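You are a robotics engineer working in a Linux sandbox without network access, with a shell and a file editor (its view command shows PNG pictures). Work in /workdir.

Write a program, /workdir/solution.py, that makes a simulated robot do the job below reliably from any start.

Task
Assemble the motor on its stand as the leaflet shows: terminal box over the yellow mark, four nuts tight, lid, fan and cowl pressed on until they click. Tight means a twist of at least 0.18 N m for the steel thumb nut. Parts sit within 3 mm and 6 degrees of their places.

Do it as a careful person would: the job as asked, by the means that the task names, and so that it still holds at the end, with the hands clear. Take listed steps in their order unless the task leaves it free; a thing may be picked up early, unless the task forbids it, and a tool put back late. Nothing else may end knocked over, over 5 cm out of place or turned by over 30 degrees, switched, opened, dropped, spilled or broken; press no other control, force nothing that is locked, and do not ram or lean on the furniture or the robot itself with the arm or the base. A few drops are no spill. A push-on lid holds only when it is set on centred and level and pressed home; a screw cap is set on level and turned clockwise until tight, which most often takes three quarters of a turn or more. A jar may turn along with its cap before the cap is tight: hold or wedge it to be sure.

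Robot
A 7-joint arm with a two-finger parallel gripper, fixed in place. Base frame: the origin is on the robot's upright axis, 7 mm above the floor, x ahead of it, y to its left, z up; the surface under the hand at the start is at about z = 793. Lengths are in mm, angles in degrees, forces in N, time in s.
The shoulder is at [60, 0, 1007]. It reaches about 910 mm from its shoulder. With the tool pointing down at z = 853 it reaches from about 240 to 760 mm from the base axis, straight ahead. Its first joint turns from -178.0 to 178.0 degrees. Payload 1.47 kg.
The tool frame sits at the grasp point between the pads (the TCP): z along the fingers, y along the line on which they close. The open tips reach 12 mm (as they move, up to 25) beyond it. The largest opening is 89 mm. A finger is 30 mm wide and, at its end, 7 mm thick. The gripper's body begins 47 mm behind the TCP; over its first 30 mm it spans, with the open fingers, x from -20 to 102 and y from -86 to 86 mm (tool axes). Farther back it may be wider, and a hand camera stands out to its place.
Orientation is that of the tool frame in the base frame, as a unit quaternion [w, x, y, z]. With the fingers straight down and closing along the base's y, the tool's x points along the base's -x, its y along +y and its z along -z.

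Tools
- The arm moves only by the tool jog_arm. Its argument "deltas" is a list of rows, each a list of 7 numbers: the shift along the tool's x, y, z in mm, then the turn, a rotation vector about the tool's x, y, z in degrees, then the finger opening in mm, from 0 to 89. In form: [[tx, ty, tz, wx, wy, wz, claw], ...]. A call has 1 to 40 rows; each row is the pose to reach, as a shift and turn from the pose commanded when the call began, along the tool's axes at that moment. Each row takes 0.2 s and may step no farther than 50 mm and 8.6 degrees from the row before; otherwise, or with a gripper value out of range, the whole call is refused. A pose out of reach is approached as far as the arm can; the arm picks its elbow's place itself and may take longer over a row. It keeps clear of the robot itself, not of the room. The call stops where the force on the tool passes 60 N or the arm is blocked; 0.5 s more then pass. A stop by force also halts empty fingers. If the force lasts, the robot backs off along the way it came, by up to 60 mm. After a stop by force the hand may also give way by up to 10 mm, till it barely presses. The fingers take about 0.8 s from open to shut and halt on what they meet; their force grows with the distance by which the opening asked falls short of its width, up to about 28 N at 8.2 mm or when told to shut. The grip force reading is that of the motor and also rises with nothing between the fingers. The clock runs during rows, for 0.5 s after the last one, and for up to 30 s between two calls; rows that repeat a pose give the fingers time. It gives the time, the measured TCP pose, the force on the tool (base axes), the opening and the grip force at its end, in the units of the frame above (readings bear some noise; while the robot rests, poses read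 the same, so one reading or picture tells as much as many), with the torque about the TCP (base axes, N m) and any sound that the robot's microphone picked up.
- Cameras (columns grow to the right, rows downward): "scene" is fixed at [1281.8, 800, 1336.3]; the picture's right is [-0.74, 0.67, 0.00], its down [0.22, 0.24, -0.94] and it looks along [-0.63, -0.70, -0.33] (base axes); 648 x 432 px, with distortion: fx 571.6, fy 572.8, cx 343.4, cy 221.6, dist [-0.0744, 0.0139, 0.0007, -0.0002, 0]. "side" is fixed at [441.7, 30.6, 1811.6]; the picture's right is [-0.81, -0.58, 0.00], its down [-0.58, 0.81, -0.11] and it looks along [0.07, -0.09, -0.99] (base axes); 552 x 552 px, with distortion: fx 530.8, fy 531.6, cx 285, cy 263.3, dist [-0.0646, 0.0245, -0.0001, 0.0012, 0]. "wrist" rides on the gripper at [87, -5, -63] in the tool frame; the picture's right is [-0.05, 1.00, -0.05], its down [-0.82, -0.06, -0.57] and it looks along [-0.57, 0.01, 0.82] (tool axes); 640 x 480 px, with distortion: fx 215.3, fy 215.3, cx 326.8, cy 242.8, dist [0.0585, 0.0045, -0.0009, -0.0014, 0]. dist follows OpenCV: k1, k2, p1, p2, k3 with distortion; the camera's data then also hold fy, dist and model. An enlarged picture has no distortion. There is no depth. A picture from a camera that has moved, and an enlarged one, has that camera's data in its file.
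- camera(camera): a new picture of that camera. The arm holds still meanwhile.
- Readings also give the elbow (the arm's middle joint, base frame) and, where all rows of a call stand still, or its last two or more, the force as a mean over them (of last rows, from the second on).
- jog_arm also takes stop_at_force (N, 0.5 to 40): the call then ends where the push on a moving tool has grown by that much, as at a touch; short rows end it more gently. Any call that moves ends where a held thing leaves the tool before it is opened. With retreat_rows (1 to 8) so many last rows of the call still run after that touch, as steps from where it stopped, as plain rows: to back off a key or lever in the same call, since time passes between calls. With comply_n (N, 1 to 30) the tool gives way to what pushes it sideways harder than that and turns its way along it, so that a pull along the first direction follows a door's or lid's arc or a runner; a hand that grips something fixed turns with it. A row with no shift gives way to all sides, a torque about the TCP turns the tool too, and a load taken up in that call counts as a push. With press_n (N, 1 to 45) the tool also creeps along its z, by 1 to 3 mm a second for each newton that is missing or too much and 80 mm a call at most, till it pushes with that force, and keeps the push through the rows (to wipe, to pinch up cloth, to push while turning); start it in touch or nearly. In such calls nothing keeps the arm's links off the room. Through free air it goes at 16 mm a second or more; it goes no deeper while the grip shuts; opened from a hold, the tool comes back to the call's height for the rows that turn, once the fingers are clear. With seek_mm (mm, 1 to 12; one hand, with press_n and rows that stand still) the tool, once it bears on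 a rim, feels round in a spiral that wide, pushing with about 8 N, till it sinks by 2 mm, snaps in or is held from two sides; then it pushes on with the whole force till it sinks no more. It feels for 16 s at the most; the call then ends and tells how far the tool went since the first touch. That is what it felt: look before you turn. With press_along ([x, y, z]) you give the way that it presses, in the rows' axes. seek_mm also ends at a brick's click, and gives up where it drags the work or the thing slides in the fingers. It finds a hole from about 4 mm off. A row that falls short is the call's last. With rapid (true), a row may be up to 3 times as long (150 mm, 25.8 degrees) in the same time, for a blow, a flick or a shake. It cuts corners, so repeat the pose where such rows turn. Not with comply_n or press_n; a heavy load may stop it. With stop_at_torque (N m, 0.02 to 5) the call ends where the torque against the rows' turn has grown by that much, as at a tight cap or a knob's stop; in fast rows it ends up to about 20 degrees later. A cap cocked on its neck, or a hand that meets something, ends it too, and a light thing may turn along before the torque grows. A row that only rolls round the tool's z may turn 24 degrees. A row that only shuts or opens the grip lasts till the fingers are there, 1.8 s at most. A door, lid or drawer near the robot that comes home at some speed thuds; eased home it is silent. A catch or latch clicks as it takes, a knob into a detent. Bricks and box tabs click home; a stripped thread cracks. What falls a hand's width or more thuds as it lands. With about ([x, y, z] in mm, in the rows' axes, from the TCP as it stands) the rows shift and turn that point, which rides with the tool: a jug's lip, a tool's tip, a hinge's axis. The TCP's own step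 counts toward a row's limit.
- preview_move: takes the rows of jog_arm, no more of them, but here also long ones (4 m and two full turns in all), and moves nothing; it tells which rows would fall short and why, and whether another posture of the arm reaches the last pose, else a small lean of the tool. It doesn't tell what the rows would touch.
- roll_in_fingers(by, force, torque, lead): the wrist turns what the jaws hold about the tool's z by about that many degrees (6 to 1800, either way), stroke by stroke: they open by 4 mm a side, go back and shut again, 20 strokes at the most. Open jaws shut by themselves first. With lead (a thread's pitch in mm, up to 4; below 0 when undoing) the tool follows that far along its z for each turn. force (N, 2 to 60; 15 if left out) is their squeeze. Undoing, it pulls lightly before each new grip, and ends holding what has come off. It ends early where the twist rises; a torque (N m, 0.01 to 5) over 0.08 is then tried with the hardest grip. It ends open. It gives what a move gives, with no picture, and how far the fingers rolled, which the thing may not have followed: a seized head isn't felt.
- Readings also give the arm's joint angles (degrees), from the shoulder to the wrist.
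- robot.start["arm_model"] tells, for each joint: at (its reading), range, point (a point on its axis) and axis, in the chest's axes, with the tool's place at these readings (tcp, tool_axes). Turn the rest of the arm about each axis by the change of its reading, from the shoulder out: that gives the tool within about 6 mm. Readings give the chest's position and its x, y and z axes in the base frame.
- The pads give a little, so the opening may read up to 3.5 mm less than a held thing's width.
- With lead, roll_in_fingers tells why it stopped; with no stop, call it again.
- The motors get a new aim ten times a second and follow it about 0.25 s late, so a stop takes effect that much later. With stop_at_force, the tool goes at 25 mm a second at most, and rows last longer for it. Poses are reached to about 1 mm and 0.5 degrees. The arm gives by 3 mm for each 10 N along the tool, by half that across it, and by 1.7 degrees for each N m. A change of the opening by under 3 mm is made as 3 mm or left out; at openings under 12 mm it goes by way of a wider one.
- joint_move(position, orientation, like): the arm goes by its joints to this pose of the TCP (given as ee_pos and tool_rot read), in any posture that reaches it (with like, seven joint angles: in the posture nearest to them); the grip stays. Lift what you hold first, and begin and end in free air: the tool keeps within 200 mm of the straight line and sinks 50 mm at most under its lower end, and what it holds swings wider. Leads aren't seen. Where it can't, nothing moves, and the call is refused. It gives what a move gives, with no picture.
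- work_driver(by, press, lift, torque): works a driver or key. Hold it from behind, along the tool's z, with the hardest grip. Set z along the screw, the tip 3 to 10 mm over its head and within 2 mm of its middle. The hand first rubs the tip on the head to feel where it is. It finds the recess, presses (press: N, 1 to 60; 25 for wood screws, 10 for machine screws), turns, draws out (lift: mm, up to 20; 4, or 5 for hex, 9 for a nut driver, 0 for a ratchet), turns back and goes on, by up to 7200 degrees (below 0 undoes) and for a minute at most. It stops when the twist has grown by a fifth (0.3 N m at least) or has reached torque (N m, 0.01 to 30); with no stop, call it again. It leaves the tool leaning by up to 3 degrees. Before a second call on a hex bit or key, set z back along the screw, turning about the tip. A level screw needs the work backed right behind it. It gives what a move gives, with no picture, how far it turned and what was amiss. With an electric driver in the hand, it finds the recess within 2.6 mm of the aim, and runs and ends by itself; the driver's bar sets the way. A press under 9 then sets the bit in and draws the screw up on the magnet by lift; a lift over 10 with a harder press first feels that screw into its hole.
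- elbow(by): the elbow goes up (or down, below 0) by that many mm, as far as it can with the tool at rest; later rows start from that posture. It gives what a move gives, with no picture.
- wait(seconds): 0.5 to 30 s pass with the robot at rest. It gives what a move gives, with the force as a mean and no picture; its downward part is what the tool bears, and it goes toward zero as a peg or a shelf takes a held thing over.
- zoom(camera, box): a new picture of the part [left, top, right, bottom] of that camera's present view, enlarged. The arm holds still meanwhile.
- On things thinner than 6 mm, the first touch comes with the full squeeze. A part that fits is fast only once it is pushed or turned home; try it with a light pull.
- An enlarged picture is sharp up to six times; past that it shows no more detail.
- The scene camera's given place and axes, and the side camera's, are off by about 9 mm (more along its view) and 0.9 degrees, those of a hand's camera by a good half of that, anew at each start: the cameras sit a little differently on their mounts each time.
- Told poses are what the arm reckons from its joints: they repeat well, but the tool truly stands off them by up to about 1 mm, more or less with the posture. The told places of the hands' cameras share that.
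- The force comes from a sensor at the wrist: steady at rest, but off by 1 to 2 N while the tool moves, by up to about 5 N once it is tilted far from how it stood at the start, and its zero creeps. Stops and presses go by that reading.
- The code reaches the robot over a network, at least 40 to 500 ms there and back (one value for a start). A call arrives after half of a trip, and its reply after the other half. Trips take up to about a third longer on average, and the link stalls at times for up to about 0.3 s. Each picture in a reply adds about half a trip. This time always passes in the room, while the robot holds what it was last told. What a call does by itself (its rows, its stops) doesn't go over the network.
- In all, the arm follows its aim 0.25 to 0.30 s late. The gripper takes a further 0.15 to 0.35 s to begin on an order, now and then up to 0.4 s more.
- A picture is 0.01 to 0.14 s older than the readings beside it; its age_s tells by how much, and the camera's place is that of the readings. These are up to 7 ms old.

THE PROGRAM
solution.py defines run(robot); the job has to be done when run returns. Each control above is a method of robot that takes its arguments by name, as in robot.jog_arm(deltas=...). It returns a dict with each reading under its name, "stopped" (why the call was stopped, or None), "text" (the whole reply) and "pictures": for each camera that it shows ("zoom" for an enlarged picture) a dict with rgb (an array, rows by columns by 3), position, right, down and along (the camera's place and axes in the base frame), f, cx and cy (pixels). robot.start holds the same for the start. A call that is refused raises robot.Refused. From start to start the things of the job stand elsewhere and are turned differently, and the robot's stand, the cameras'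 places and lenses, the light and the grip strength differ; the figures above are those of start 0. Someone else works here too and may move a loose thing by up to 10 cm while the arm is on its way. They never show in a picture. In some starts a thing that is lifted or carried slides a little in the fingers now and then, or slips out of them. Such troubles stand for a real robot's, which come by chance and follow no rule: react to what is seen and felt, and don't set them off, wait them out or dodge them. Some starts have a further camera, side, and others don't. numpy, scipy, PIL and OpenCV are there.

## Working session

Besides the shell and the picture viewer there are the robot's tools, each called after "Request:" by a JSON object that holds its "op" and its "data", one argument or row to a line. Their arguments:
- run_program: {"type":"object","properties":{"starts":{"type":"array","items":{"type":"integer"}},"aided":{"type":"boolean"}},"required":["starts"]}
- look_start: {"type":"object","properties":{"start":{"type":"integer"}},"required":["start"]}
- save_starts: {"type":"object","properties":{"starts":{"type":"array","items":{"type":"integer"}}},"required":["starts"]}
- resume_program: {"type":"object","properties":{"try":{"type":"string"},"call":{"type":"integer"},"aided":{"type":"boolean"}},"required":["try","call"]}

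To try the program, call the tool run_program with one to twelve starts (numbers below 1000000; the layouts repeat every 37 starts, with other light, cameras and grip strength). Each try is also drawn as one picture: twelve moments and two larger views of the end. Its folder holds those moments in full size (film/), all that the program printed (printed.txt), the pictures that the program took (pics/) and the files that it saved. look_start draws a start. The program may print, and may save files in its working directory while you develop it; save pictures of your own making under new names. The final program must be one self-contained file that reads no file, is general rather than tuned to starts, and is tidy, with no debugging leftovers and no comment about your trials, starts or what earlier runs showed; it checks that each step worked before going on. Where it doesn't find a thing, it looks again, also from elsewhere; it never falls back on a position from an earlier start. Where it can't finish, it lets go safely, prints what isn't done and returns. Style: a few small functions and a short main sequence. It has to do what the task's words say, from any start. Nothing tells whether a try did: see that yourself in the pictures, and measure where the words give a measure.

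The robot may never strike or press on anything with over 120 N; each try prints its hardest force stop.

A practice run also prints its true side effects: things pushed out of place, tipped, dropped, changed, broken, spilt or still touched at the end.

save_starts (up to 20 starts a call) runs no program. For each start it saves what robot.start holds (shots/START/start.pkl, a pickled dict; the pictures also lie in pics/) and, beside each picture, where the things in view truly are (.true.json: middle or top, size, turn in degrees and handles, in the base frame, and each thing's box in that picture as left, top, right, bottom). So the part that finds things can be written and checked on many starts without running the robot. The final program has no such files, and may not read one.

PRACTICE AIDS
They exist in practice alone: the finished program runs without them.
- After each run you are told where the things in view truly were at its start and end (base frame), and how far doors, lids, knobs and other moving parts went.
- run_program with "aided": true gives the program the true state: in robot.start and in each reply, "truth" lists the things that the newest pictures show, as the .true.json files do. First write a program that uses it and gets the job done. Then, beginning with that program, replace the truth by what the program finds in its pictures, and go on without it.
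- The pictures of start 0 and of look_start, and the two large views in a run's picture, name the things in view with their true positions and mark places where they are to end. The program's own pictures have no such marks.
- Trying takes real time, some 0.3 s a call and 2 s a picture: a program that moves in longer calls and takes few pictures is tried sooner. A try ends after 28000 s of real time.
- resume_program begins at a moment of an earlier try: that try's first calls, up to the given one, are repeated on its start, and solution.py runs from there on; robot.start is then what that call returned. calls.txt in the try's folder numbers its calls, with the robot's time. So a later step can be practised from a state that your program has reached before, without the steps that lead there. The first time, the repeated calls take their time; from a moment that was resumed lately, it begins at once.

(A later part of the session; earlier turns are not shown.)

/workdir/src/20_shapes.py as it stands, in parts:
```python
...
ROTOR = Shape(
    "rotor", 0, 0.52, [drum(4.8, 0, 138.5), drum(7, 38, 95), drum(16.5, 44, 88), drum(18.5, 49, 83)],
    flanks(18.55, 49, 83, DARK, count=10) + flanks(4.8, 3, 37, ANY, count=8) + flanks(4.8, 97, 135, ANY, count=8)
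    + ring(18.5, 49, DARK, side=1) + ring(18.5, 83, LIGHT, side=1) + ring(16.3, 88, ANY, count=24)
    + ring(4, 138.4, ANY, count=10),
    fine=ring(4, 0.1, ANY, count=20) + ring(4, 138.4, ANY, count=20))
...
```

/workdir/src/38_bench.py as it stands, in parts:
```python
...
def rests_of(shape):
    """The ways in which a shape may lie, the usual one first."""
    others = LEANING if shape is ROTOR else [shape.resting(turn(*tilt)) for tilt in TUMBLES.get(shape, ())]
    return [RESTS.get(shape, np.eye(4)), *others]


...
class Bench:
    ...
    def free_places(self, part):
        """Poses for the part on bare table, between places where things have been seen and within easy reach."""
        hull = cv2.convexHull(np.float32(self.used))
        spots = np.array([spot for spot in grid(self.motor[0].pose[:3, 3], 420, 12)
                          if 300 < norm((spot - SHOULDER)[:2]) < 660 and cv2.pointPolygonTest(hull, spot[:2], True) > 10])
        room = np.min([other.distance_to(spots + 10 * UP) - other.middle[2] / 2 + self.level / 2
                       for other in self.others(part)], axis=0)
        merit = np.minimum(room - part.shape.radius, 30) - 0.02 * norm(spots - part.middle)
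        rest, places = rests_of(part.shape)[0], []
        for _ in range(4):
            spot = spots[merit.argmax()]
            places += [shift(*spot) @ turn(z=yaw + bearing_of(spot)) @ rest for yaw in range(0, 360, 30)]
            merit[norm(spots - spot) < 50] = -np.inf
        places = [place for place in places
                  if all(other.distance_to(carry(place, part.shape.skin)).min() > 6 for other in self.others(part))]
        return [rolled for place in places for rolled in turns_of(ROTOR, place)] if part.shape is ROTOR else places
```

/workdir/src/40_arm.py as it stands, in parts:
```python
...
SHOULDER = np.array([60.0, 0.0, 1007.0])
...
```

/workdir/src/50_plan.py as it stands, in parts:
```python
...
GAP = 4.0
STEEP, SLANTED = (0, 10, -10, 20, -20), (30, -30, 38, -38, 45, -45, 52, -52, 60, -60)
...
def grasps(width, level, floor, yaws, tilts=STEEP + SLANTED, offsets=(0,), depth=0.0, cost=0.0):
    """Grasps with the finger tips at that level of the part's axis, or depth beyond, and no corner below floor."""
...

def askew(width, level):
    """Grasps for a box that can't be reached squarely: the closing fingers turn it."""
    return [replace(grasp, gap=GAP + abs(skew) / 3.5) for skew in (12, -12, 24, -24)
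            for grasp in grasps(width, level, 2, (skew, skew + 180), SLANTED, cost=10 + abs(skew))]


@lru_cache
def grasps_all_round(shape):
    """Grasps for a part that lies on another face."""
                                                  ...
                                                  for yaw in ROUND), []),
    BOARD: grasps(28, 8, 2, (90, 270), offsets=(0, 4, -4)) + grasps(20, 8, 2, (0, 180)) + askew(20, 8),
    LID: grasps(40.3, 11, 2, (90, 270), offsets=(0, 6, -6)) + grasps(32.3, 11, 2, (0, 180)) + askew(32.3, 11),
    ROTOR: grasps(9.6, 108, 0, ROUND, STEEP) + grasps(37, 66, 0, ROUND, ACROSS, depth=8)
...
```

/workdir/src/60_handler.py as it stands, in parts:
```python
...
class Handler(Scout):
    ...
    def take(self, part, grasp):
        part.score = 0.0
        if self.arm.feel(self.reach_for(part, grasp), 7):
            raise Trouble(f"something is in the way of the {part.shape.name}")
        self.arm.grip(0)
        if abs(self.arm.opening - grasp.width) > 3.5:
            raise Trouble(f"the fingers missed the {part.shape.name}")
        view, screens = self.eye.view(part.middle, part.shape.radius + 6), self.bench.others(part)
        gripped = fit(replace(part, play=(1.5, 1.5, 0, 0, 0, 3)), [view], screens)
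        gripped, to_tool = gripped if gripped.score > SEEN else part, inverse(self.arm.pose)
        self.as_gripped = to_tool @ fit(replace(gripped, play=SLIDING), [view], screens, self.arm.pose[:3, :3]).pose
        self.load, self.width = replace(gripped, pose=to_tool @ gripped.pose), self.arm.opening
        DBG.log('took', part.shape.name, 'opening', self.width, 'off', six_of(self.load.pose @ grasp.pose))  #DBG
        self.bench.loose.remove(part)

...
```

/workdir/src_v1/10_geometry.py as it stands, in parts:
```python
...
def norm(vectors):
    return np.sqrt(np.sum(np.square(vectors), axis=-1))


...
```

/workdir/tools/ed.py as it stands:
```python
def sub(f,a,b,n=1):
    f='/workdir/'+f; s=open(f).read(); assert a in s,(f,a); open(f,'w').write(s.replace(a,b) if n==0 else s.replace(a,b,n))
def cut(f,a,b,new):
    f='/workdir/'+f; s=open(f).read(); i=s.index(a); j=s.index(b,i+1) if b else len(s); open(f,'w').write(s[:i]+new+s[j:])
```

```bash
cd /workdir && cat > tmp/e.py <<'EOF'
exec(open('/workdir/tools/ed.py').read())
P='src/50_plan.py'
cut(P,'def askew','@lru_cache\ndef grasps_all','''def askew(width, length, level):
    """Grasps for a box that can't be reached squarely: the closing fingers turn it, or hold it by its corners."""
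    return [replace(grasp, gap=GAP + (np.abs(grasp.pose[:2, 1]) @ (length, width) - width) / 2)
            for grasp in grasps(width, level, 2, range(0, 360, 10), SLANTED, cost=25)]


''')
sub(P,"askew(20, 8)","askew(20, 28, 8)"); sub(P,"askew(32.3, 11)","askew(32.3, 40.3, 11)")
sub('src/60_handler.py',"if abs(self.arm.opening - grasp.width) > 3.5:","if not grasp.width - 3.5 < self.arm.opening < grasp.opening - 4.5:")
B='src/38_bench.py'
sub(B,"        rest, places = rests_of(part.shape)[0], []\n","        merit -= 0.1 * np.maximum(norm((spots - SHOULDER)[:, :2]) - 560, 0)\n        yaws = (60, 120, 150, -60, -120, -150) if part.shape is ROTOR else range(0, 360, 30)\n        rest, places = rests_of(part.shape)[0], []\n")
sub(B,"@ rest for yaw in range(0, 360, 30)]","@ rest for yaw in yaws]")
EOF
python3 tmp/e.py; python3 tools/plan1.py 3 14 8 16 27 32
```

```text
 3 bea 0/1 sta (-38)0/0 boa 0/5 lid 0/2 rot (85)55/12 rot 0/0 bea (-30)0/3 shi 0/1 nut -10/2 nut 0/0 nut 0/0 nut 0/0 fan 0/0 cow 0/0 8s
14 bea 0/1 sta 0/1 boa 0/5 lid 0/1 rot (-85)-55/13 rot 0/0 bea -10/8 shi 0/1 nut 0/0 nut 0/0 nut 0/0 nut 0/0 fan 0/0 cow 0/0 6s
 8 bea 0/1 sta (-20)0/0 boa 0/5 lid STUCK NONE rot -55/13 rot 0/0 bea 0/3 shi 0/1 nut 0/0 nut 0/0 nut -10/2 nut 0/0 fan 0/0 cow 0/0 9s
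16 bea 0/1 sta 0/1 boa 0/5 lid (0)0/2 rot (85)55/12 rot 0/0 bea 0/3 shi 0/1 nut 0/1 nut 0/0 nut 0/2 nut 0/0 fan 0/0 cow 0/0 7s
27 bea 0/1 sta 0/1 boa 0/5 lid 0/3 rot (85)-65/14 rot 0/0 bea 0/3 shi 0/1 nut 0/0 nut 0/0 nut 0/0 nut 0/0 fan 0/0 cow 0/0 6s
32 bea 0/1 sta 0/1 boa 0/5 lid -10/3 rot (85)55/12 rot 0/0 bea 0/3 shi 0/1 nut 0/0 nut 0/0 nut 0/0 nut 0/0 fan 0/0 cow 0/0 6s
```

```bash
cd /workdir && ls && wc -l src/*.py dev/*.py && cat tools/build.sh && ls runs | tail -8
```

```text
__pycache__
dev
pics
runs
shots
solution.py
src
src_v0
src_v1
start0
tmp
tools
    83 src/10_geometry.py
   253 src/20_shapes.py
   205 src/30_vision.py
    39 src/35_search.py
   136 src/38_bench.py
   173 src/40_arm.py
    27 src/45_eye.py
   138 src/50_plan.py
    27 src/55_seats.py
   278 src/60_handler.py
   257 src/70_job.py
    65 dev/base0.py
    57 dev/dbg.py
    45 dev/exp1.py
    13 dev/exp2.py
   737 dev/survey_sol.py
  2533 total
#!/bin/bash
# usage: build.sh [LAST] [RESUME] [MAXT]
cd /workdir; { for f in src/*.py dev/dbg.py; do cat $f; echo; echo; done; echo "LAST=${1:-99}; RESUME='$2'; MAXT=${3:-8}"; } > solution.py; python3 -m py_compile solution.py
037_start5
037_start7
038_start9
039_start9
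040_start9
041_start9
042_start9
043_start9
```

```bash
cd /workdir && cat src/70_job.py
```

```text
SNUG, FIRMLY_TIGHT, TIGHT = 0.11, 0.215, 0.26  # N m; the task's 0.18 with a margin for the sensor's noise
PITCH = 1.0
SEATED, STROKES = (1.5, 1.5, 1.5, 2, 2, 2), (turn(z=60), turn(z=-60))
POKES = [shift(*carry(turn(z=angle), [radius, 0, 0])) for radius, count in ((0, 2), (1.2, 5), (2.4, 9))
         for angle in np.arange(count) * 720 / count]
THUMBS = {LID: grasps(0, 28, 28, (90, 270), STEEP, (1, -1)), FAN: grasps(0, 26, 26, ROUND, STEEP),
          COWL: grasps(0, 42, 42, ROUND, STEEP), BEARING: grasps(4.5, 11, 11, ROUND, STEEP)}


class Fitter(Handler):
    """Builds the motor."""

    idle_twist = 0.0

    def pose_of(self, seat):
        base = self.bench.all_of(seat.base)[0].pose
        return shift(*carry(base, seat.at)) @ turn(z=heading(base[:3, 0]))

    def sits(self, part, seat, proud=0.0):
        """Whether a part is on its seat, or no more than that height proud of it."""
        miss = inverse(self.pose_of(seat)) @ part.pose
        miss[2, 3] -= np.clip(miss[2, 3], 0, proud)
        yaw = wrap(heading(miss[:3, 0]), part.shape.period) if part.shape.period > 45 else 0
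        DBG.log('sits?', part.shape.name, miss[:3, 3], 'tilt %.1f yaw %.1f score %.2f' % (angle_between(miss[:3, 2], UP), yaw, part.score))  #DBG
        return part.score > SEEN and norm(miss[:3, 3]) < 3.2 and angle_between(miss[:3, 2], UP) < 4.5 and abs(yaw) < 3

    def find(self, seat):
        """The part for a seat."""
        seats = [IN_HOLDER] * (seat.shape is ROTOR and not self.bench.missing(HOLDER)) + [seat] * (seat is not IN_HOLDER)
        return self.locate(seat.shape, *map(self.pose_of, seats))

    def plan_for(self, part, seat):
        choices = [grasp for grasp in GRASPS[part.shape] if grasp.seats or seat is IN_HOLDER]
        ways = [shift(z=seat.hover), *STROKES * (part.shape is NUT)]
        choice = plan(self.bench, part, choices, turns_of(part.shape, self.pose_of(seat)), ways)
        DBG.plan('seat on ' + seat.base.name, part, choice)  #DBG
        return choice

    def fetch(self, part, seat):
        """Picks a part up so that it can go on its seat, by way of another place if need be. Gives its pose there."""
        for _ in range(5):
            choice = self.plan_for(part, seat)
            if choice:
                self.pick_up(part, choice[0])
                return choice[1]
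            if part.shape is ROTOR and seat is not IN_HOLDER:
                self.stand_rotor_up(part)
            else:
                self.move_aside(part)
            part = self.find(seat)
        raise Trouble(f"the {part.shape.name} cannot be gripped as it has to be")

    def line_up(self, seat, place):
        """Brings the load over its seat, going by pictures of both. Gives the pose it is to end in."""
        base, spin = self.bench.all_of(seat.base)[0], inverse(self.pose_of(seat)) @ place
        self.go(within_reach(self.tool_for(place, seat.hover)))
        self.check_load()
        seen = self.see(replace(base, play=FIRM if base.shape is not STATOR else (1, 1, 0, 0, 0, 3)), base)
        DBG.log('base moved', six_of(inverse(base.pose) @ seen.pose))  #DBG
        if seen.score > SEEN:
            base.pose = seen.pose
        place = self.pose_of(seat) @ spin
        self.arm.move(within_reach(self.tool_for(place, seat.hover)))
        return place

    def insert(self, seat, place):
        """Lowers the load onto its seat, trying round about where it catches on a rim."""
        def gap():
            return (self.arm.pose @ self.load.pose)[2, 3] - place[2, 3]

        for offset in 2 * POKES:
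            if offset is POKES[0]:
                place = self.line_up(seat, place)
            else:
                self.arm.follow([shift(z=2.5) @ self.arm.aim, self.tool_for(offset @ place, gap() + 2.5)])
            self.arm.feel(self.tool_for(offset @ place, -2.5), seat.force)
            DBG.log('gap %.1f' % gap(), self.arm.force, (self.arm.pose @ self.load.pose - place)[:2, 3])  #DBG
            if not self.holds():
                break
            if seat.slack < gap() < seat.mouth:
                self.arm.press(-UP, 14, lambda: gap() < seat.mouth - 10)
            if gap() < max(seat.slack, seat.mouth):
                return shift(z=gap() * (gap() > seat.slack)) @ place
        raise Trouble(f"the {seat.shape.name} does not go onto its seat")

    def put_on(self, part, seat):
        """Puts a loose part on its seat unless it is there already."""
        if self.sits(part, seat, seat.mouth):
            return part
        return self.confirm(self.release(self.insert(seat, self.fetch(part, seat)), SEATED), seat, seat.mouth)

    def confirm(self, part, seat, proud=0.0):
        """Makes sure by sight that a part is on its seat."""
        seen = self.see(replace(part, play=SEATED), part)
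        if self.sits(seen, seat, proud) and seen.score > SURE and part.shape is not STATOR:
            return part
        part = self.inspect(part)
        if not part or not self.sits(part, seat, proud):
            raise Trouble(f"the {seat.shape.name} is not on its seat")
        return part

    def stand_rotor_up(self, rotor):
        if self.bench.missing(HOLDER):
            self.move_aside(rotor)
            self.survey([])
            raise Trouble("the rotor holder was not to be seen")
        self.put_on(rotor, IN_HOLDER)

    def clear_stand(self):
        """A rotor that leans on something might topple or be in the way, so it goes into its holder early."""
        if any(abs(rotor.pose[2, 2]) > 0.15 for rotor in self.bench.all_of(ROTOR)):
            self.stand_rotor_up(self.find(IN_HOLDER))

    def install(self, seat):
        part = self.put_on(self.find(seat), seat)
        if seat.clicks or seat.mouth:
            self.press_home(part, seat)
            part = self.confirm(part, seat)
        self.bench.loose.remove(part)
        self.bench.motor.append(part)
        self.arm.clicked = False

    def press_home(self, part, seat):
        """Presses on a part with the finger tips, slanting inward so that the motor does not tip."""
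        def is_home():
            return self.arm.clicked if seat.clicks else self.arm.pose[2, 3] < (home @ choice[0].pose)[2, 3] - 1.5

        home = shift(z=self.pose_of(seat)[2, 3] - part.pose[2, 3]) @ part.pose
        choice = plan(self.bench, part, THUMBS[part.shape], [home])
        if not choice:
            raise Trouble(f"the {part.shape.name} is out of reach")
        self.arm.feel(shift(z=home[2, 3] - part.pose[2, 3] - 8) @ self.reach_for(part, choice[0]), 4)
        overhang = (self.bench.motor[0].middle - part.middle) * [1, 1, 0]
        self.arm.press(overhang / 230 - UP, 52, is_home)
        self.draw_back()
        part.pose = home
        if seat.clicks and not self.arm.clicked:
            raise Trouble(f"the {part.shape.name} does not click")

    def room_to_turn(self, tool, stud, way):
        """How far the tool can turn about a stud: anticlockwise for way 1, clockwise for -1."""
        points = self.bench.skin(*self.bench.motor)
        for angle in range(8, 329, 8):
            turned = about(stud, turn(z=way * angle)) @ tool
            if strain(turned) + crowding(turned, 32, points, self.bench.level) == np.inf:
                break
        return angle - 8

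    def grasp_to_turn(self, nut):
        choice = plan(self.bench, nut, [grasp for grasp in GRASPS[NUT] if grasp.seats], [nut.pose], STROKES)
        if not choice:
            raise Trouble("a nut is out of reach")
        return choice[0]

    def take_hold(self):
        self.idle_twist = self.arm.torque[2]
        self.arm.grip(0)
        if abs(self.arm.opening - 23.7) > 3:
            raise Trouble("the nut is not between the fingers")

    def screw(self, stud, angle, **options):
        """Turns the gripped nut clockwise, stroke by stroke. Tells whether it went all the way."""
        arm = self.arm
        while angle > 0:
            if self.room_to_turn(arm.aim, stud, -1) < min(angle + 24, 100):
                arm.grip(arm.opening + 2 * GAP)
                arm.send(arm.helix(stud, self.room_to_turn(arm.aim, stud, 1)))
                self.take_hold()
            stroke = min(angle, max(8, self.room_to_turn(arm.aim, stud, -1) - 16))
            if not arm.send(arm.helix(stud, -stroke, PITCH), **options):
                return False
            angle -= stroke
        return True

    def run_nut_on(self, seat):
        """Starts a nut on its stud and runs it down to just above the shield."""
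        stud = self.pose_of(seat)[:3, 3]
        if any(norm((nut.middle - stud)[:2]) < 9 for nut in self.bench.motor):
            return
        nut = self.find(seat)
        if self.sits(nut, seat):
            self.take(nut, self.grasp_to_turn(nut))
            place = nut.pose
        else:
            place = self.fetch(nut, seat)
            place = self.insert(seat, place @ turn(z=self.room_to_turn(self.tool_for(place, seat.hover), stud, 1) - 8))
        stud = self.carried(self.arm.aim)[0].middle
        self.arm.move(shift(z=-3.5) @ self.arm.aim)
        self.screw(stud, min(290, self.room_to_turn(self.arm.aim, stud, -1) - 24))
        threaded = shift(z=self.arm.pose[2, 3] - self.arm.aim[2, 3]) @ self.arm.aim
        self.arm.move(threaded)
        if not self.arm.feel(shift(z=6) @ threaded, 3):
            raise Trouble("the nut did not catch the thread")
        self.arm.move(threaded)
        nut, self.load = Thing(NUT, shift(z=-5) @ place), None
        self.bench.motor.append(nut)
        free = self.screw(stud, 1700, stop_at_torque=0.1)
        DBG.log('run down', free, self.arm.pose[2, 3] - threaded[2, 3], self.arm.force, self.arm.torque)  #DBG
        self.draw_back()

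    def tighten(self, nut, goal):
        """Turns a nut until it takes that twist. Gives the angle that it took."""
        if self.arm.feel(self.reach_for(nut, self.grasp_to_turn(nut)), 7):
            raise Trouble("something is in the way of a nut")
        self.take_hold()
        angle, twists = 0, [0.0, 0.0, 0.05]
        while twists[-1] < goal and sorted(twists)[-3] < FIRMLY_TIGHT:
            step = 20 if max(twists[-2:]) < 0.045 else 6
            self.screw(nut.middle, step)
            angle += step
            twists.append(self.arm.torque[2] - self.idle_twist)
            if angle > 2600:
                raise Trouble("a nut does not get tight")
        DBG.log('twists', angle, np.array(twists[3:][-12:]), self.arm.force)  #DBG
        self.draw_back()
        return angle

    def tighten_nuts(self):
        """Goes round the nuts crosswise, first to snug them, then until none of them gives any more."""
        nuts = self.bench.all_of(NUT)
        for nut, goal in zip(2 * nuts, 4 * [SNUG] + 4 * [TIGHT]):
            self.tighten(nut, goal)
        for _ in range(3):
            if max(self.tighten(nut, TIGHT) for nut in nuts) <= 30:
                break

    def persist(self, step, *arguments):
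        for tries_left in range(7, -1, -1):
            try:
                DBG.step(step.__name__, arguments)  #DBG
                return step(*arguments)
            except self.mishaps:
                DBG.trouble(sys.exc_info()[1], self)  #DBG
                self.recover()
                if not tries_left:
                    raise


def run(robot):
    robot = Spy(robot)  #DBG
    fitter = Fitter(robot)
    steps = [("finding the parts", fitter.get_bearings), ("clearing the stand", fitter.clear_stand)]
    steps += [(seat.shape.name, fitter.install, seat) for seat in BODY]
    steps += [(seat.shape.name, fitter.run_nut_on, seat) for seat in NUT_SEATS]
    steps += [("tightening the nuts", fitter.tighten_nuts)]
    steps += [(seat.shape.name, fitter.install, seat) for seat in COVERS]
    steps = DBG.select(fitter, steps)  #DBG
    for done, (_, *step) in enumerate(steps):
        try:
            fitter.persist(*step)
            DBG.save(fitter)  #DBG
        except fitter.mishaps as trouble:
            print(f"Stopped because {trouble}. Not done:", ", ".join(name for name, *_ in steps[done:]))
            break
    with suppress(*fitter.mishaps):
        fitter.arm.rise(80)
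    DBG.end(fitter)  #DBG
```

```bash
cd /workdir && cat src/10_geometry.py src/20_shapes.py
```

```text
"""Assembles the motor on its stand, in the order of the leaflet.

Things are found by matching their edges in the wrist camera's pictures. Poses are 4 x 4 matrices in
the base frame; lengths are in mm, angles in degrees, forces in N.
"""
from contextlib import suppress
from dataclasses import dataclass, replace
from functools import lru_cache
from itertools import chain, product

import cv2
import numpy as np
from scipy.spatial.transform import Rotation


class Trouble(Exception):
    """A step did not go as it should."""


# ---------------------------------------------------------------- poses

UP = np.array([0.0, 0.0, 1.0])


def motion(six):
    """The pose for a shift followed by a rotation vector, or a stack of them."""
    six = np.array(six, float)
    pose = np.zeros(six.shape[:-1] + (4, 4))
    pose[..., :3, :3] = Rotation.from_rotvec(six[..., 3:], degrees=True).as_matrix()
    pose[..., :3, 3], pose[..., 3, 3] = six[..., :3], 1
    return pose


def six_of(pose):
    return np.r_[pose[:3, 3], Rotation.from_matrix(pose[:3, :3]).as_rotvec(degrees=True)]


def shift(x=0.0, y=0.0, z=0.0):
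    return motion([x, y, z, 0, 0, 0])


def turn(x=0.0, y=0.0, z=0.0):
    return motion([0, 0, 0, x, y, z])


def inverse(pose):
    return np.linalg.inv(pose)


def carry(pose, points):
    return np.asarray(points, float) @ pose[:3, :3].T + pose[:3, 3]


def about(point, change):
    """The change, made about a point instead of the origin."""
    return shift(*point) @ change @ shift(*-np.asarray(point, float))


def norm(vectors):
    return np.sqrt(np.sum(np.square(vectors), axis=-1))


def unit(vectors):
    return vectors / (norm(vectors)[..., None] + 1e-9)


def wrap(angle, period=360.0):
    return (angle + period / 2) % period - period / 2


def heading(vector):
    return np.degrees(np.arctan2(vector[1], vector[0]))


def angle_between(a, b):
    return np.degrees(np.arctan2(norm(np.cross(a, b)), np.dot(a, b)))


def grid(centre, radius, step):
    """Points of a level disc."""
    ticks = np.arange(-(radius // step), radius // step + 1) * step
    points = np.stack(np.meshgrid(ticks, ticks, [0.0]), -1).reshape(-1, 3)
    return centre + points[norm(points) <= radius]
# ---------------------------------------------------------------- shapes

# An edge is a row: point, tangent, the side it is seen from, rod radius, colour channel, polarity.
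# Its tone tells what the inner (left) side has more of; polarity 0 takes either way, channel 3 any colour.
ANY, LIGHT, DARK, GLOSSY = (0, 0), (0, 1), (0, -1), (3, 0)
RED, NOT_RED, BLUE, NOT_BLUE, YELLOW = (1, 1), (1, -1), (2, 1), (2, -1), (2, -1)
CHANNELS = np.array([[1 / 3, 1 / 3, 1 / 3], [0.5, -0.5, 0], [-0.25, -0.25, 0.5]], np.float32)
STUDS = [(36.8 * a, 36.8 * b) for a, b in ((1, 1), (-1, -1), (-1, 1), (1, -1))]


def ring(radius, z, tone, at=(0, 0), side=0, count=32):
    """A level circle; side 1 is seen on its near half only, side -1 on its far half."""
    angles = (np.arange(count) + 0.3) * 2 * np.pi / count
    return [[at[0] + radius * c, at[1] + radius * s, z, -s, c, 0, side * c, side * s, 0, 0, *tone]
            for c, s in zip(np.cos(angles), np.sin(angles))]


def stroke(start, end, tone, side=0, count=6, rod=0.0):
    start, end = np.array(start, float), np.array(end, float)
    along = unit(end - start)
    return [[*(start + (end - start) * (k + 0.5) / count), *along, *(side * np.cross(along, UP)), rod, *tone]
            for k in range(count)]


def outline(corners, z, tone, side=0, count=6):
    """A level polygon, anticlockwise."""
    return [edge for a, b in zip(corners, [*corners[1:], corners[0]])
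            for edge in stroke([*a, z], [*b, z], tone, side, count)]


def oblong(half_x, half_y, z, tone, at=(0, 0), side=0, count=6):
    corners = [(at[0] + a * half_x, at[1] + b * half_y) for a, b in ((-1, -1), (1, -1), (1, 1), (-1, 1))]
    return outline(corners, z, tone, side, count)


def flanks(radius, low, high, tone, at=(0, 0), count=6):
    """The two outlines of an upright cylinder."""
    ends = [*at, low], [*at, high]
    return stroke(*ends, tone, 0, count, radius) + stroke(*ends[::-1], tone, 0, count, radius)


def knurl(radius, z):
    return [[*edge[:3], *UP, *edge[6:]] for edge in ring(radius, z, ANY, side=1, count=27)]


def block_from_below(half_x, half_y, high):
    return oblong(half_x, half_y, 0, ANY, side=-1) + oblong(half_x, half_y, high, ANY, side=1) + [
        edge for x, y in product((-half_x, half_x), (-half_y, half_y)) for edge in stroke([x, y, 0], [x, y, high], ANY)]


def seen_from(*groups):
    """Shuffled edges, the level ones marked as seen from above (1), from below (-1) or both."""
    edges = [[*edge, way * (edge[5] == 0)] for way, group in groups for edge in group]
    return np.random.default_rng(0).permutation(np.float32(edges).reshape(-1, 13))


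def turned(edges, rotation):
    edges = np.array(edges, float)
    edges[:, :9] = carry(rotation, edges[:, :9].reshape(-1, 3)).reshape(-1, 9)
    return edges.tolist()


# A solid is an upright prism: middle x and y, half sizes, corner radius, lower and upper z.
def block(half_x, half_y, low, high, at=(0, 0)):
    return [*at, half_x, half_y, 0, low, high]


def drum(radius, low, high, at=(0, 0)):
    return [*at, 0, 0, radius, low, high]


def distance_to(solids, points):
    """The signed distance of each point from the nearest of the solids."""
    nearest = np.full(points.shape[:-1], np.inf)
    for x, y, half_x, half_y, radius, low, high in solids:
        dx, dy = np.abs(points[..., 0] - x) - half_x, np.abs(points[..., 1] - y) - half_y
        across = np.hypot(np.maximum(dx, 0), np.maximum(dy, 0)) + np.minimum(np.maximum(dx, dy), 0) - radius
        along = np.maximum(low - points[..., 2], points[..., 2] - high)
        outside = np.hypot(np.maximum(across, 0), np.maximum(along, 0))
        nearest = np.minimum(nearest, outside + np.minimum(np.maximum(across, along), 0))
    return nearest


def skin_of(solids, step=4.0):
    """Points on the tops and sides of the solids."""
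    def ticks(low, high):
        return np.linspace(low, high, int(np.ceil((high - low) / step)) + 1)

    points = []
    for x, y, half_x, half_y, radius, low, high in solids:
        if radius:
            rim = [(radius * np.cos(a), radius * np.sin(a)) for a in ticks(0, 3 * np.pi * radius) / radius / 1.5]
            top = grid(np.zeros(3), radius, step)[:, :2]
        else:
            top = list(product(ticks(-half_x, half_x), ticks(-half_y, half_y)))
            rim = [(a, b) for a, b in top if abs(a) == half_x or abs(b) == half_y]
        points += [(x + a, y + b, high) for a, b in top]
        points += [(x + a, y + b, z) for a, b in rim for z in ticks(low, high)]
    return np.array(points, float)


class Shape:
    """A kind of thing, upright on its origin. It looks the same after a turn by period (0: any turn).

    It is found by its bold edges, which pictures commonly show with that clarity, and once it has tumbled also by
    those under it. The fine ones only serve to place it more exactly.
    """

    def __init__(self, name, period, clarity, solids, bold=(), fine=(), under=(), hollows=(), grain=4.0):
        self.name, self.period, self.clarity, self.solids, self.hollows = name, period, clarity, solids, hollows
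        self.bold, self.fine = seen_from((0, bold)), seen_from((0, fine))
        self.tumbled = seen_from((1, bold), (-1, under)) if under else self.bold
        skin = skin_of(solids, grain)
        self.skin = skin[distance_to(hollows, skin) > 0]
        self.middle = UP * self.skin[:, 2].max() / 2
        self.radius = norm(self.skin - self.middle).max()

    def resting(self, tilt):
        """The pose in which it touches level ground with that tilt, its middle over the origin."""
        pose = tilt @ shift(*-self.middle)
        return shift(z=-carry(pose, self.skin)[:, 2].min()) @ pose


STAND = Shape(
    "stand", 360, 0.6,
    [block(66, 70, 0, 14), block(46, 46, 14, 47), drum(29.5, 47, 51)] + [drum(3, 47, 144, at) for at in STUDS],
    oblong(35.1, 8.1, 14, YELLOW, (0, -58.95), count=10) + oblong(46.1, 46.1, 46.55, BLUE, side=-1, count=12)
    + ring(29.5, 50.8, NOT_BLUE) + ring(25.8, 53, BLUE) + ring(19.1, 56, NOT_BLUE) + ring(6.8, 51.1, DARK, count=16)
    + sum((flanks(2.97, 60, 124, ANY, at, 5) + ring(2.03, 144.1, ANY, at, count=8) for at in STUDS), []))
HOLDER = Shape(
    "rotor holder", 90, 0.62, [block(25, 25, 0, 5), drum(13, 5, 43.3)],
    ring(13, 43.3, ANY) + ring(5.5, 43.1, DARK, count=24) + flanks(13, 8, 40, ANY)
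    + oblong(25, 25, 4.5, ANY, side=-1) + oblong(25, 25, 0.5, ANY, side=1),
    hollows=[drum(5.5, 5, 99)])
LEAFLET = Shape(
    "leaflet", 360, 0.75, [block(210, 155, -9, 0, (0, 155))],
    oblong(32, 34, 0, DARK, (121, 51), count=8) + ring(8, 0, DARK, (-131.5, 90), count=10)
    + ring(8.5, 0, DARK, (-161.5, 68), count=8) + stroke([-73, 31, 0], [-33, 17, 0], DARK)
    + stroke([-33, 17, 0], [-8.5, 41, 0], DARK) + stroke([-32, 92, 0], [-48, 92, 0], DARK, count=3)
    + stroke([-189, 202, 0], [-153, 191.5, 0], DARK) + stroke([-153, 191.5, 0], [-133.5, 213, 0], DARK),
    grain=9.0)
BEARING = Shape(
    "ball bearing", 0, 0.75, [drum(15, 0, 9)],
    ring(12.22, 9, RED, count=40) + ring(8.02, 9, NOT_RED) + ring(6.06, 9, ANY, count=12),
    under=ring(12.22, 0, NOT_RED) + ring(8.02, 0, RED) + ring(15, 0, ANY) + ring(15, 9, ANY))
STATOR = Shape(
    "stator", 360, 0.7,
    [drum(35.4, 0, 76.4), drum(33, 76, 80), block(20, 16, 40, 46, (0, -53)), block(17, 13, 46, 53.5, (0, -53))],
    ring(29.9, 79.8, ANY, count=40) + ring(33, 79.8, ANY, side=-1) + flanks(35.3, 5, 75, ANY)
    + oblong(19.7, 15.7, 45.7, DARK, (0, -53), -1, 10) + oblong(20, 16, 40.8, DARK, (0, -53), 1, 10),
    under=ring(33, 79.8, ANY, side=1) + ring(33, 0, ANY) + ring(29.9, 0, ANY) + oblong(20, 16, 45.7, LIGHT, (0, -53), 1),
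    hollows=[drum(29.9, 62, 99), drum(20, -9, 99)])
BOARD = Shape(
    "terminal board", 180, 0.65, [block(14, 10, 0, 17)] + [drum(1.5, 17, 21.6, (x, 0)) for x in (-8.5, 0, 8.5)],
    oblong(14.05, 10.05, 17, ANY, count=8) + oblong(14, 10, 0, ANY, side=1, count=4)
    + sum((ring(3.05, 18.6, YELLOW, (x, 0), count=14) for x in (-8.5, 0, 8.5)), []),
    under=block_from_below(14, 10, 17)
    + sum((flanks(3, 17.4, 19, YELLOW, (x, 0), 2) + flanks(1.5, 19.5, 21.5, YELLOW, (x, 0), 2)
           + ring(1.5, 21.8, BLUE, (x, 0), 1, 6) for x in (-8.5, 0, 8.5)), []))
LID = Shape(
    "terminal box lid", 360, 0.7, [block(20.2, 16.2, 0, 24.5)],
    outline([(-8.05, -7.05), (8.05, -7.05), (0, 7.1)], 26.2, YELLOW, count=10)
    + oblong(20, 16, 25.4, ANY, side=-1, count=10) + oblong(20.25, 16.25, 0, ANY, side=1, count=8),
    under=block_from_below(20.2, 16.2, 25.4) + oblong(17.5, 13.5, 0, LIGHT, count=10))
ROTOR = Shape(
    "rotor", 0, 0.52, [drum(4.8, 0, 138.5), drum(7, 38, 95), drum(16.5, 44, 88), drum(18.5, 49, 83)],
    flanks(18.55, 49, 83, DARK, count=10) + flanks(4.8, 3, 37, ANY, count=8) + flanks(4.8, 97, 135, ANY, count=8)
    + ring(18.5, 49, DARK, side=1) + ring(18.5, 83, LIGHT, side=1) + ring(16.3, 88, ANY, count=24)
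    + ring(4, 138.4, ANY, count=10),
    fine=ring(4, 0.1, ANY, count=20) + ring(4, 138.4, ANY, count=20))
SHIELD = Shape(
    "end shield", 90, 0.52,
    [drum(33, 0, 17.2), drum(31, 17, 18.8)] + [drum(9, 6.5, 12.7, (k * x, k * y)) for x, y in STUDS for k in (0.75, 1)],
    ring(5.95, 18.75, NOT_BLUE, side=1, count=16) + ring(33, 17.15, BLUE, side=-1, count=40)
    + sum((ring(3.73, 12.7, ANY, at, count=10) + ring(8.95, 12.7, BLUE, at, -1, 14)
           + ring(8.95, 6.55, BLUE, at, 1, 14) for at in STUDS), []),
    under=ring(15.3, 2.5, LIGHT) + ring(19.2, 0, DARK) + ring(25.8, 2.3, LIGHT) + ring(29.7, 4.6, DARK)
    + sum((ring(3.73, 6.5, ANY, at, count=10) + ring(8.95, 6.55, NOT_BLUE, at, -1, 14)
           + ring(8.95, 12.7, NOT_BLUE, at, 1, 14) for at in STUDS), []),
    hollows=[drum(31, -9, 5)])
NUT = Shape(
    "thumb nut", 0, 0.65, [drum(7, 0, 5), drum(11.7, 5, 15.3)],
    ring(3.3, 16, DARK) + ring(11.2, 15.8, ANY) + ring(11.7, 5.3, ANY, side=1, count=20),
    under=ring(3.3, 1.1, LIGHT, count=20) + ring(4.4, 0, ANY, count=20) + ring(6.9, 0, ANY) + ring(11.2, 5.1, ANY)
    + ring(11.7, 15.5, ANY, side=1, count=20) + ring(7, 0, ANY, side=1, count=14) + flanks(7, 0.5, 4.5, ANY, count=3)
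    + flanks(11.8, 6, 15, ANY, count=4) + knurl(11.7, 8.5) + knurl(11.7, 12.5),
    hollows=[drum(4.4, -9, 1.5)])
FAN = Shape(
    "cooling fan", 45, 0.55,
    [drum(29, 0, 2), drum(9, 2, 23.4), block(28.5, 0.8, 2, 10.3), block(0.8, 28.5, 2, 10.3)],
    ring(9.03, 23, ANY, side=-1) + ring(8.3, 24, ANY, side=1) + ring(29.05, 1.9, ANY)
    + flanks(9.05, 12, 22, ANY, count=3)
    + sum((turned(stroke([11, y, 10.35], [28, y, 10.35], ANY, count=3), turn(z=angle))
           for angle in range(0, 360, 45) for y in (-0.82, 0.82)), []),
    under=ring(29.05, 0, ANY) + ring(5, 0, ANY, count=16))
COWL = Shape(
    "fan cowl", 0, 0.62, [drum(35.4, 0, 38)],
    ring(35.47, 37.9, GLOSSY, side=-1, count=48) + ring(35.4, 0, BLUE, side=1) + flanks(35.45, 3, 36, BLUE)
    + ring(28.97, 39.4, GLOSSY, side=1) + ring(23.6, 39.4, GLOSSY, side=-1) + ring(20.45, 39.4, GLOSSY, side=1)
    + ring(15.07, 39.4, GLOSSY, side=-1, count=20),
    under=ring(35.4, 0, NOT_BLUE, side=-1) + ring(35.4, 37.5, NOT_BLUE, side=1) + ring(34, 0, LIGHT, side=1)
    + sum((ring(radius, 37.4, GLOSSY, count=24) for radius in (29.1, 23.5, 20.5, 15)), []),
    hollows=[drum(32.5, -9, 37.3)])


# How far a thing may be from where it is thought to be: along and about x, y and z.
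ON_TABLE, ANYHOW, FIRM = (4, 4, 0.2, 0, 0, 6), (5, 5, 5, 6, 6, 6), (1, 1, 0, 0, 0, 0.3)


@dataclass(eq=False)
class Thing:
    shape: Shape
    pose: np.ndarray
    play: tuple = ON_TABLE
    score: float = 0.0

    @property
    def middle(self):
        return carry(self.pose, self.shape.middle)

    @property
    def edges(self):
        return self.shape.bold if self.pose[2, 2] > 0.8 else self.shape.tumbled

    @property
    def clarity(self):
        return self.shape.clarity * (1 if self.edges is self.shape.bold else 0.84)

    @property
    def skin(self):
        return carry(self.pose, self.shape.skin)

    def distance_to(self, points):
        local = carry(inverse(self.pose), points)
        return np.maximum(distance_to(self.shape.solids, local), -distance_to(self.shape.hollows, local))


def tip_reach(opening):
    """How far the finger tips stand beyond the TCP: they swing on 55 mm links."""
    return np.sqrt(55 ** 2 - (opening / 2 - 9) ** 2) - 30


@lru_cache
def hand(opening):
    """The fingers, their links, the body, the camera and the wrist, in the tool frame."""
    tip, inner = tip_reach(opening), opening / 2
    finger = [(15.5, 7, 14, 0), (15.5, 14, 41, 14), (15.5, 18, 52, 40), (13, 25, 58, 50), (13, 32, 72, 57),
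              (7, 53 - 0.11 * opening, 110, 66)]
    fingers = [block(half_x, thick / 2, tip - back, tip - front, (0, side * (inner + thick / 2)))
               for half_x, thick, back, front in finger for side in (-1, 1)]
    body = [block(23, 51, -80, -47), block(38, 51, -150, -80), block(27, 16, -128, -68, (-28, 0)),
            block(42, 20, -130, -50, (70, 0)), drum(48, -295, -150)]
    return Shape("hand", 360, 1, fingers + body, grain=25.0)
```

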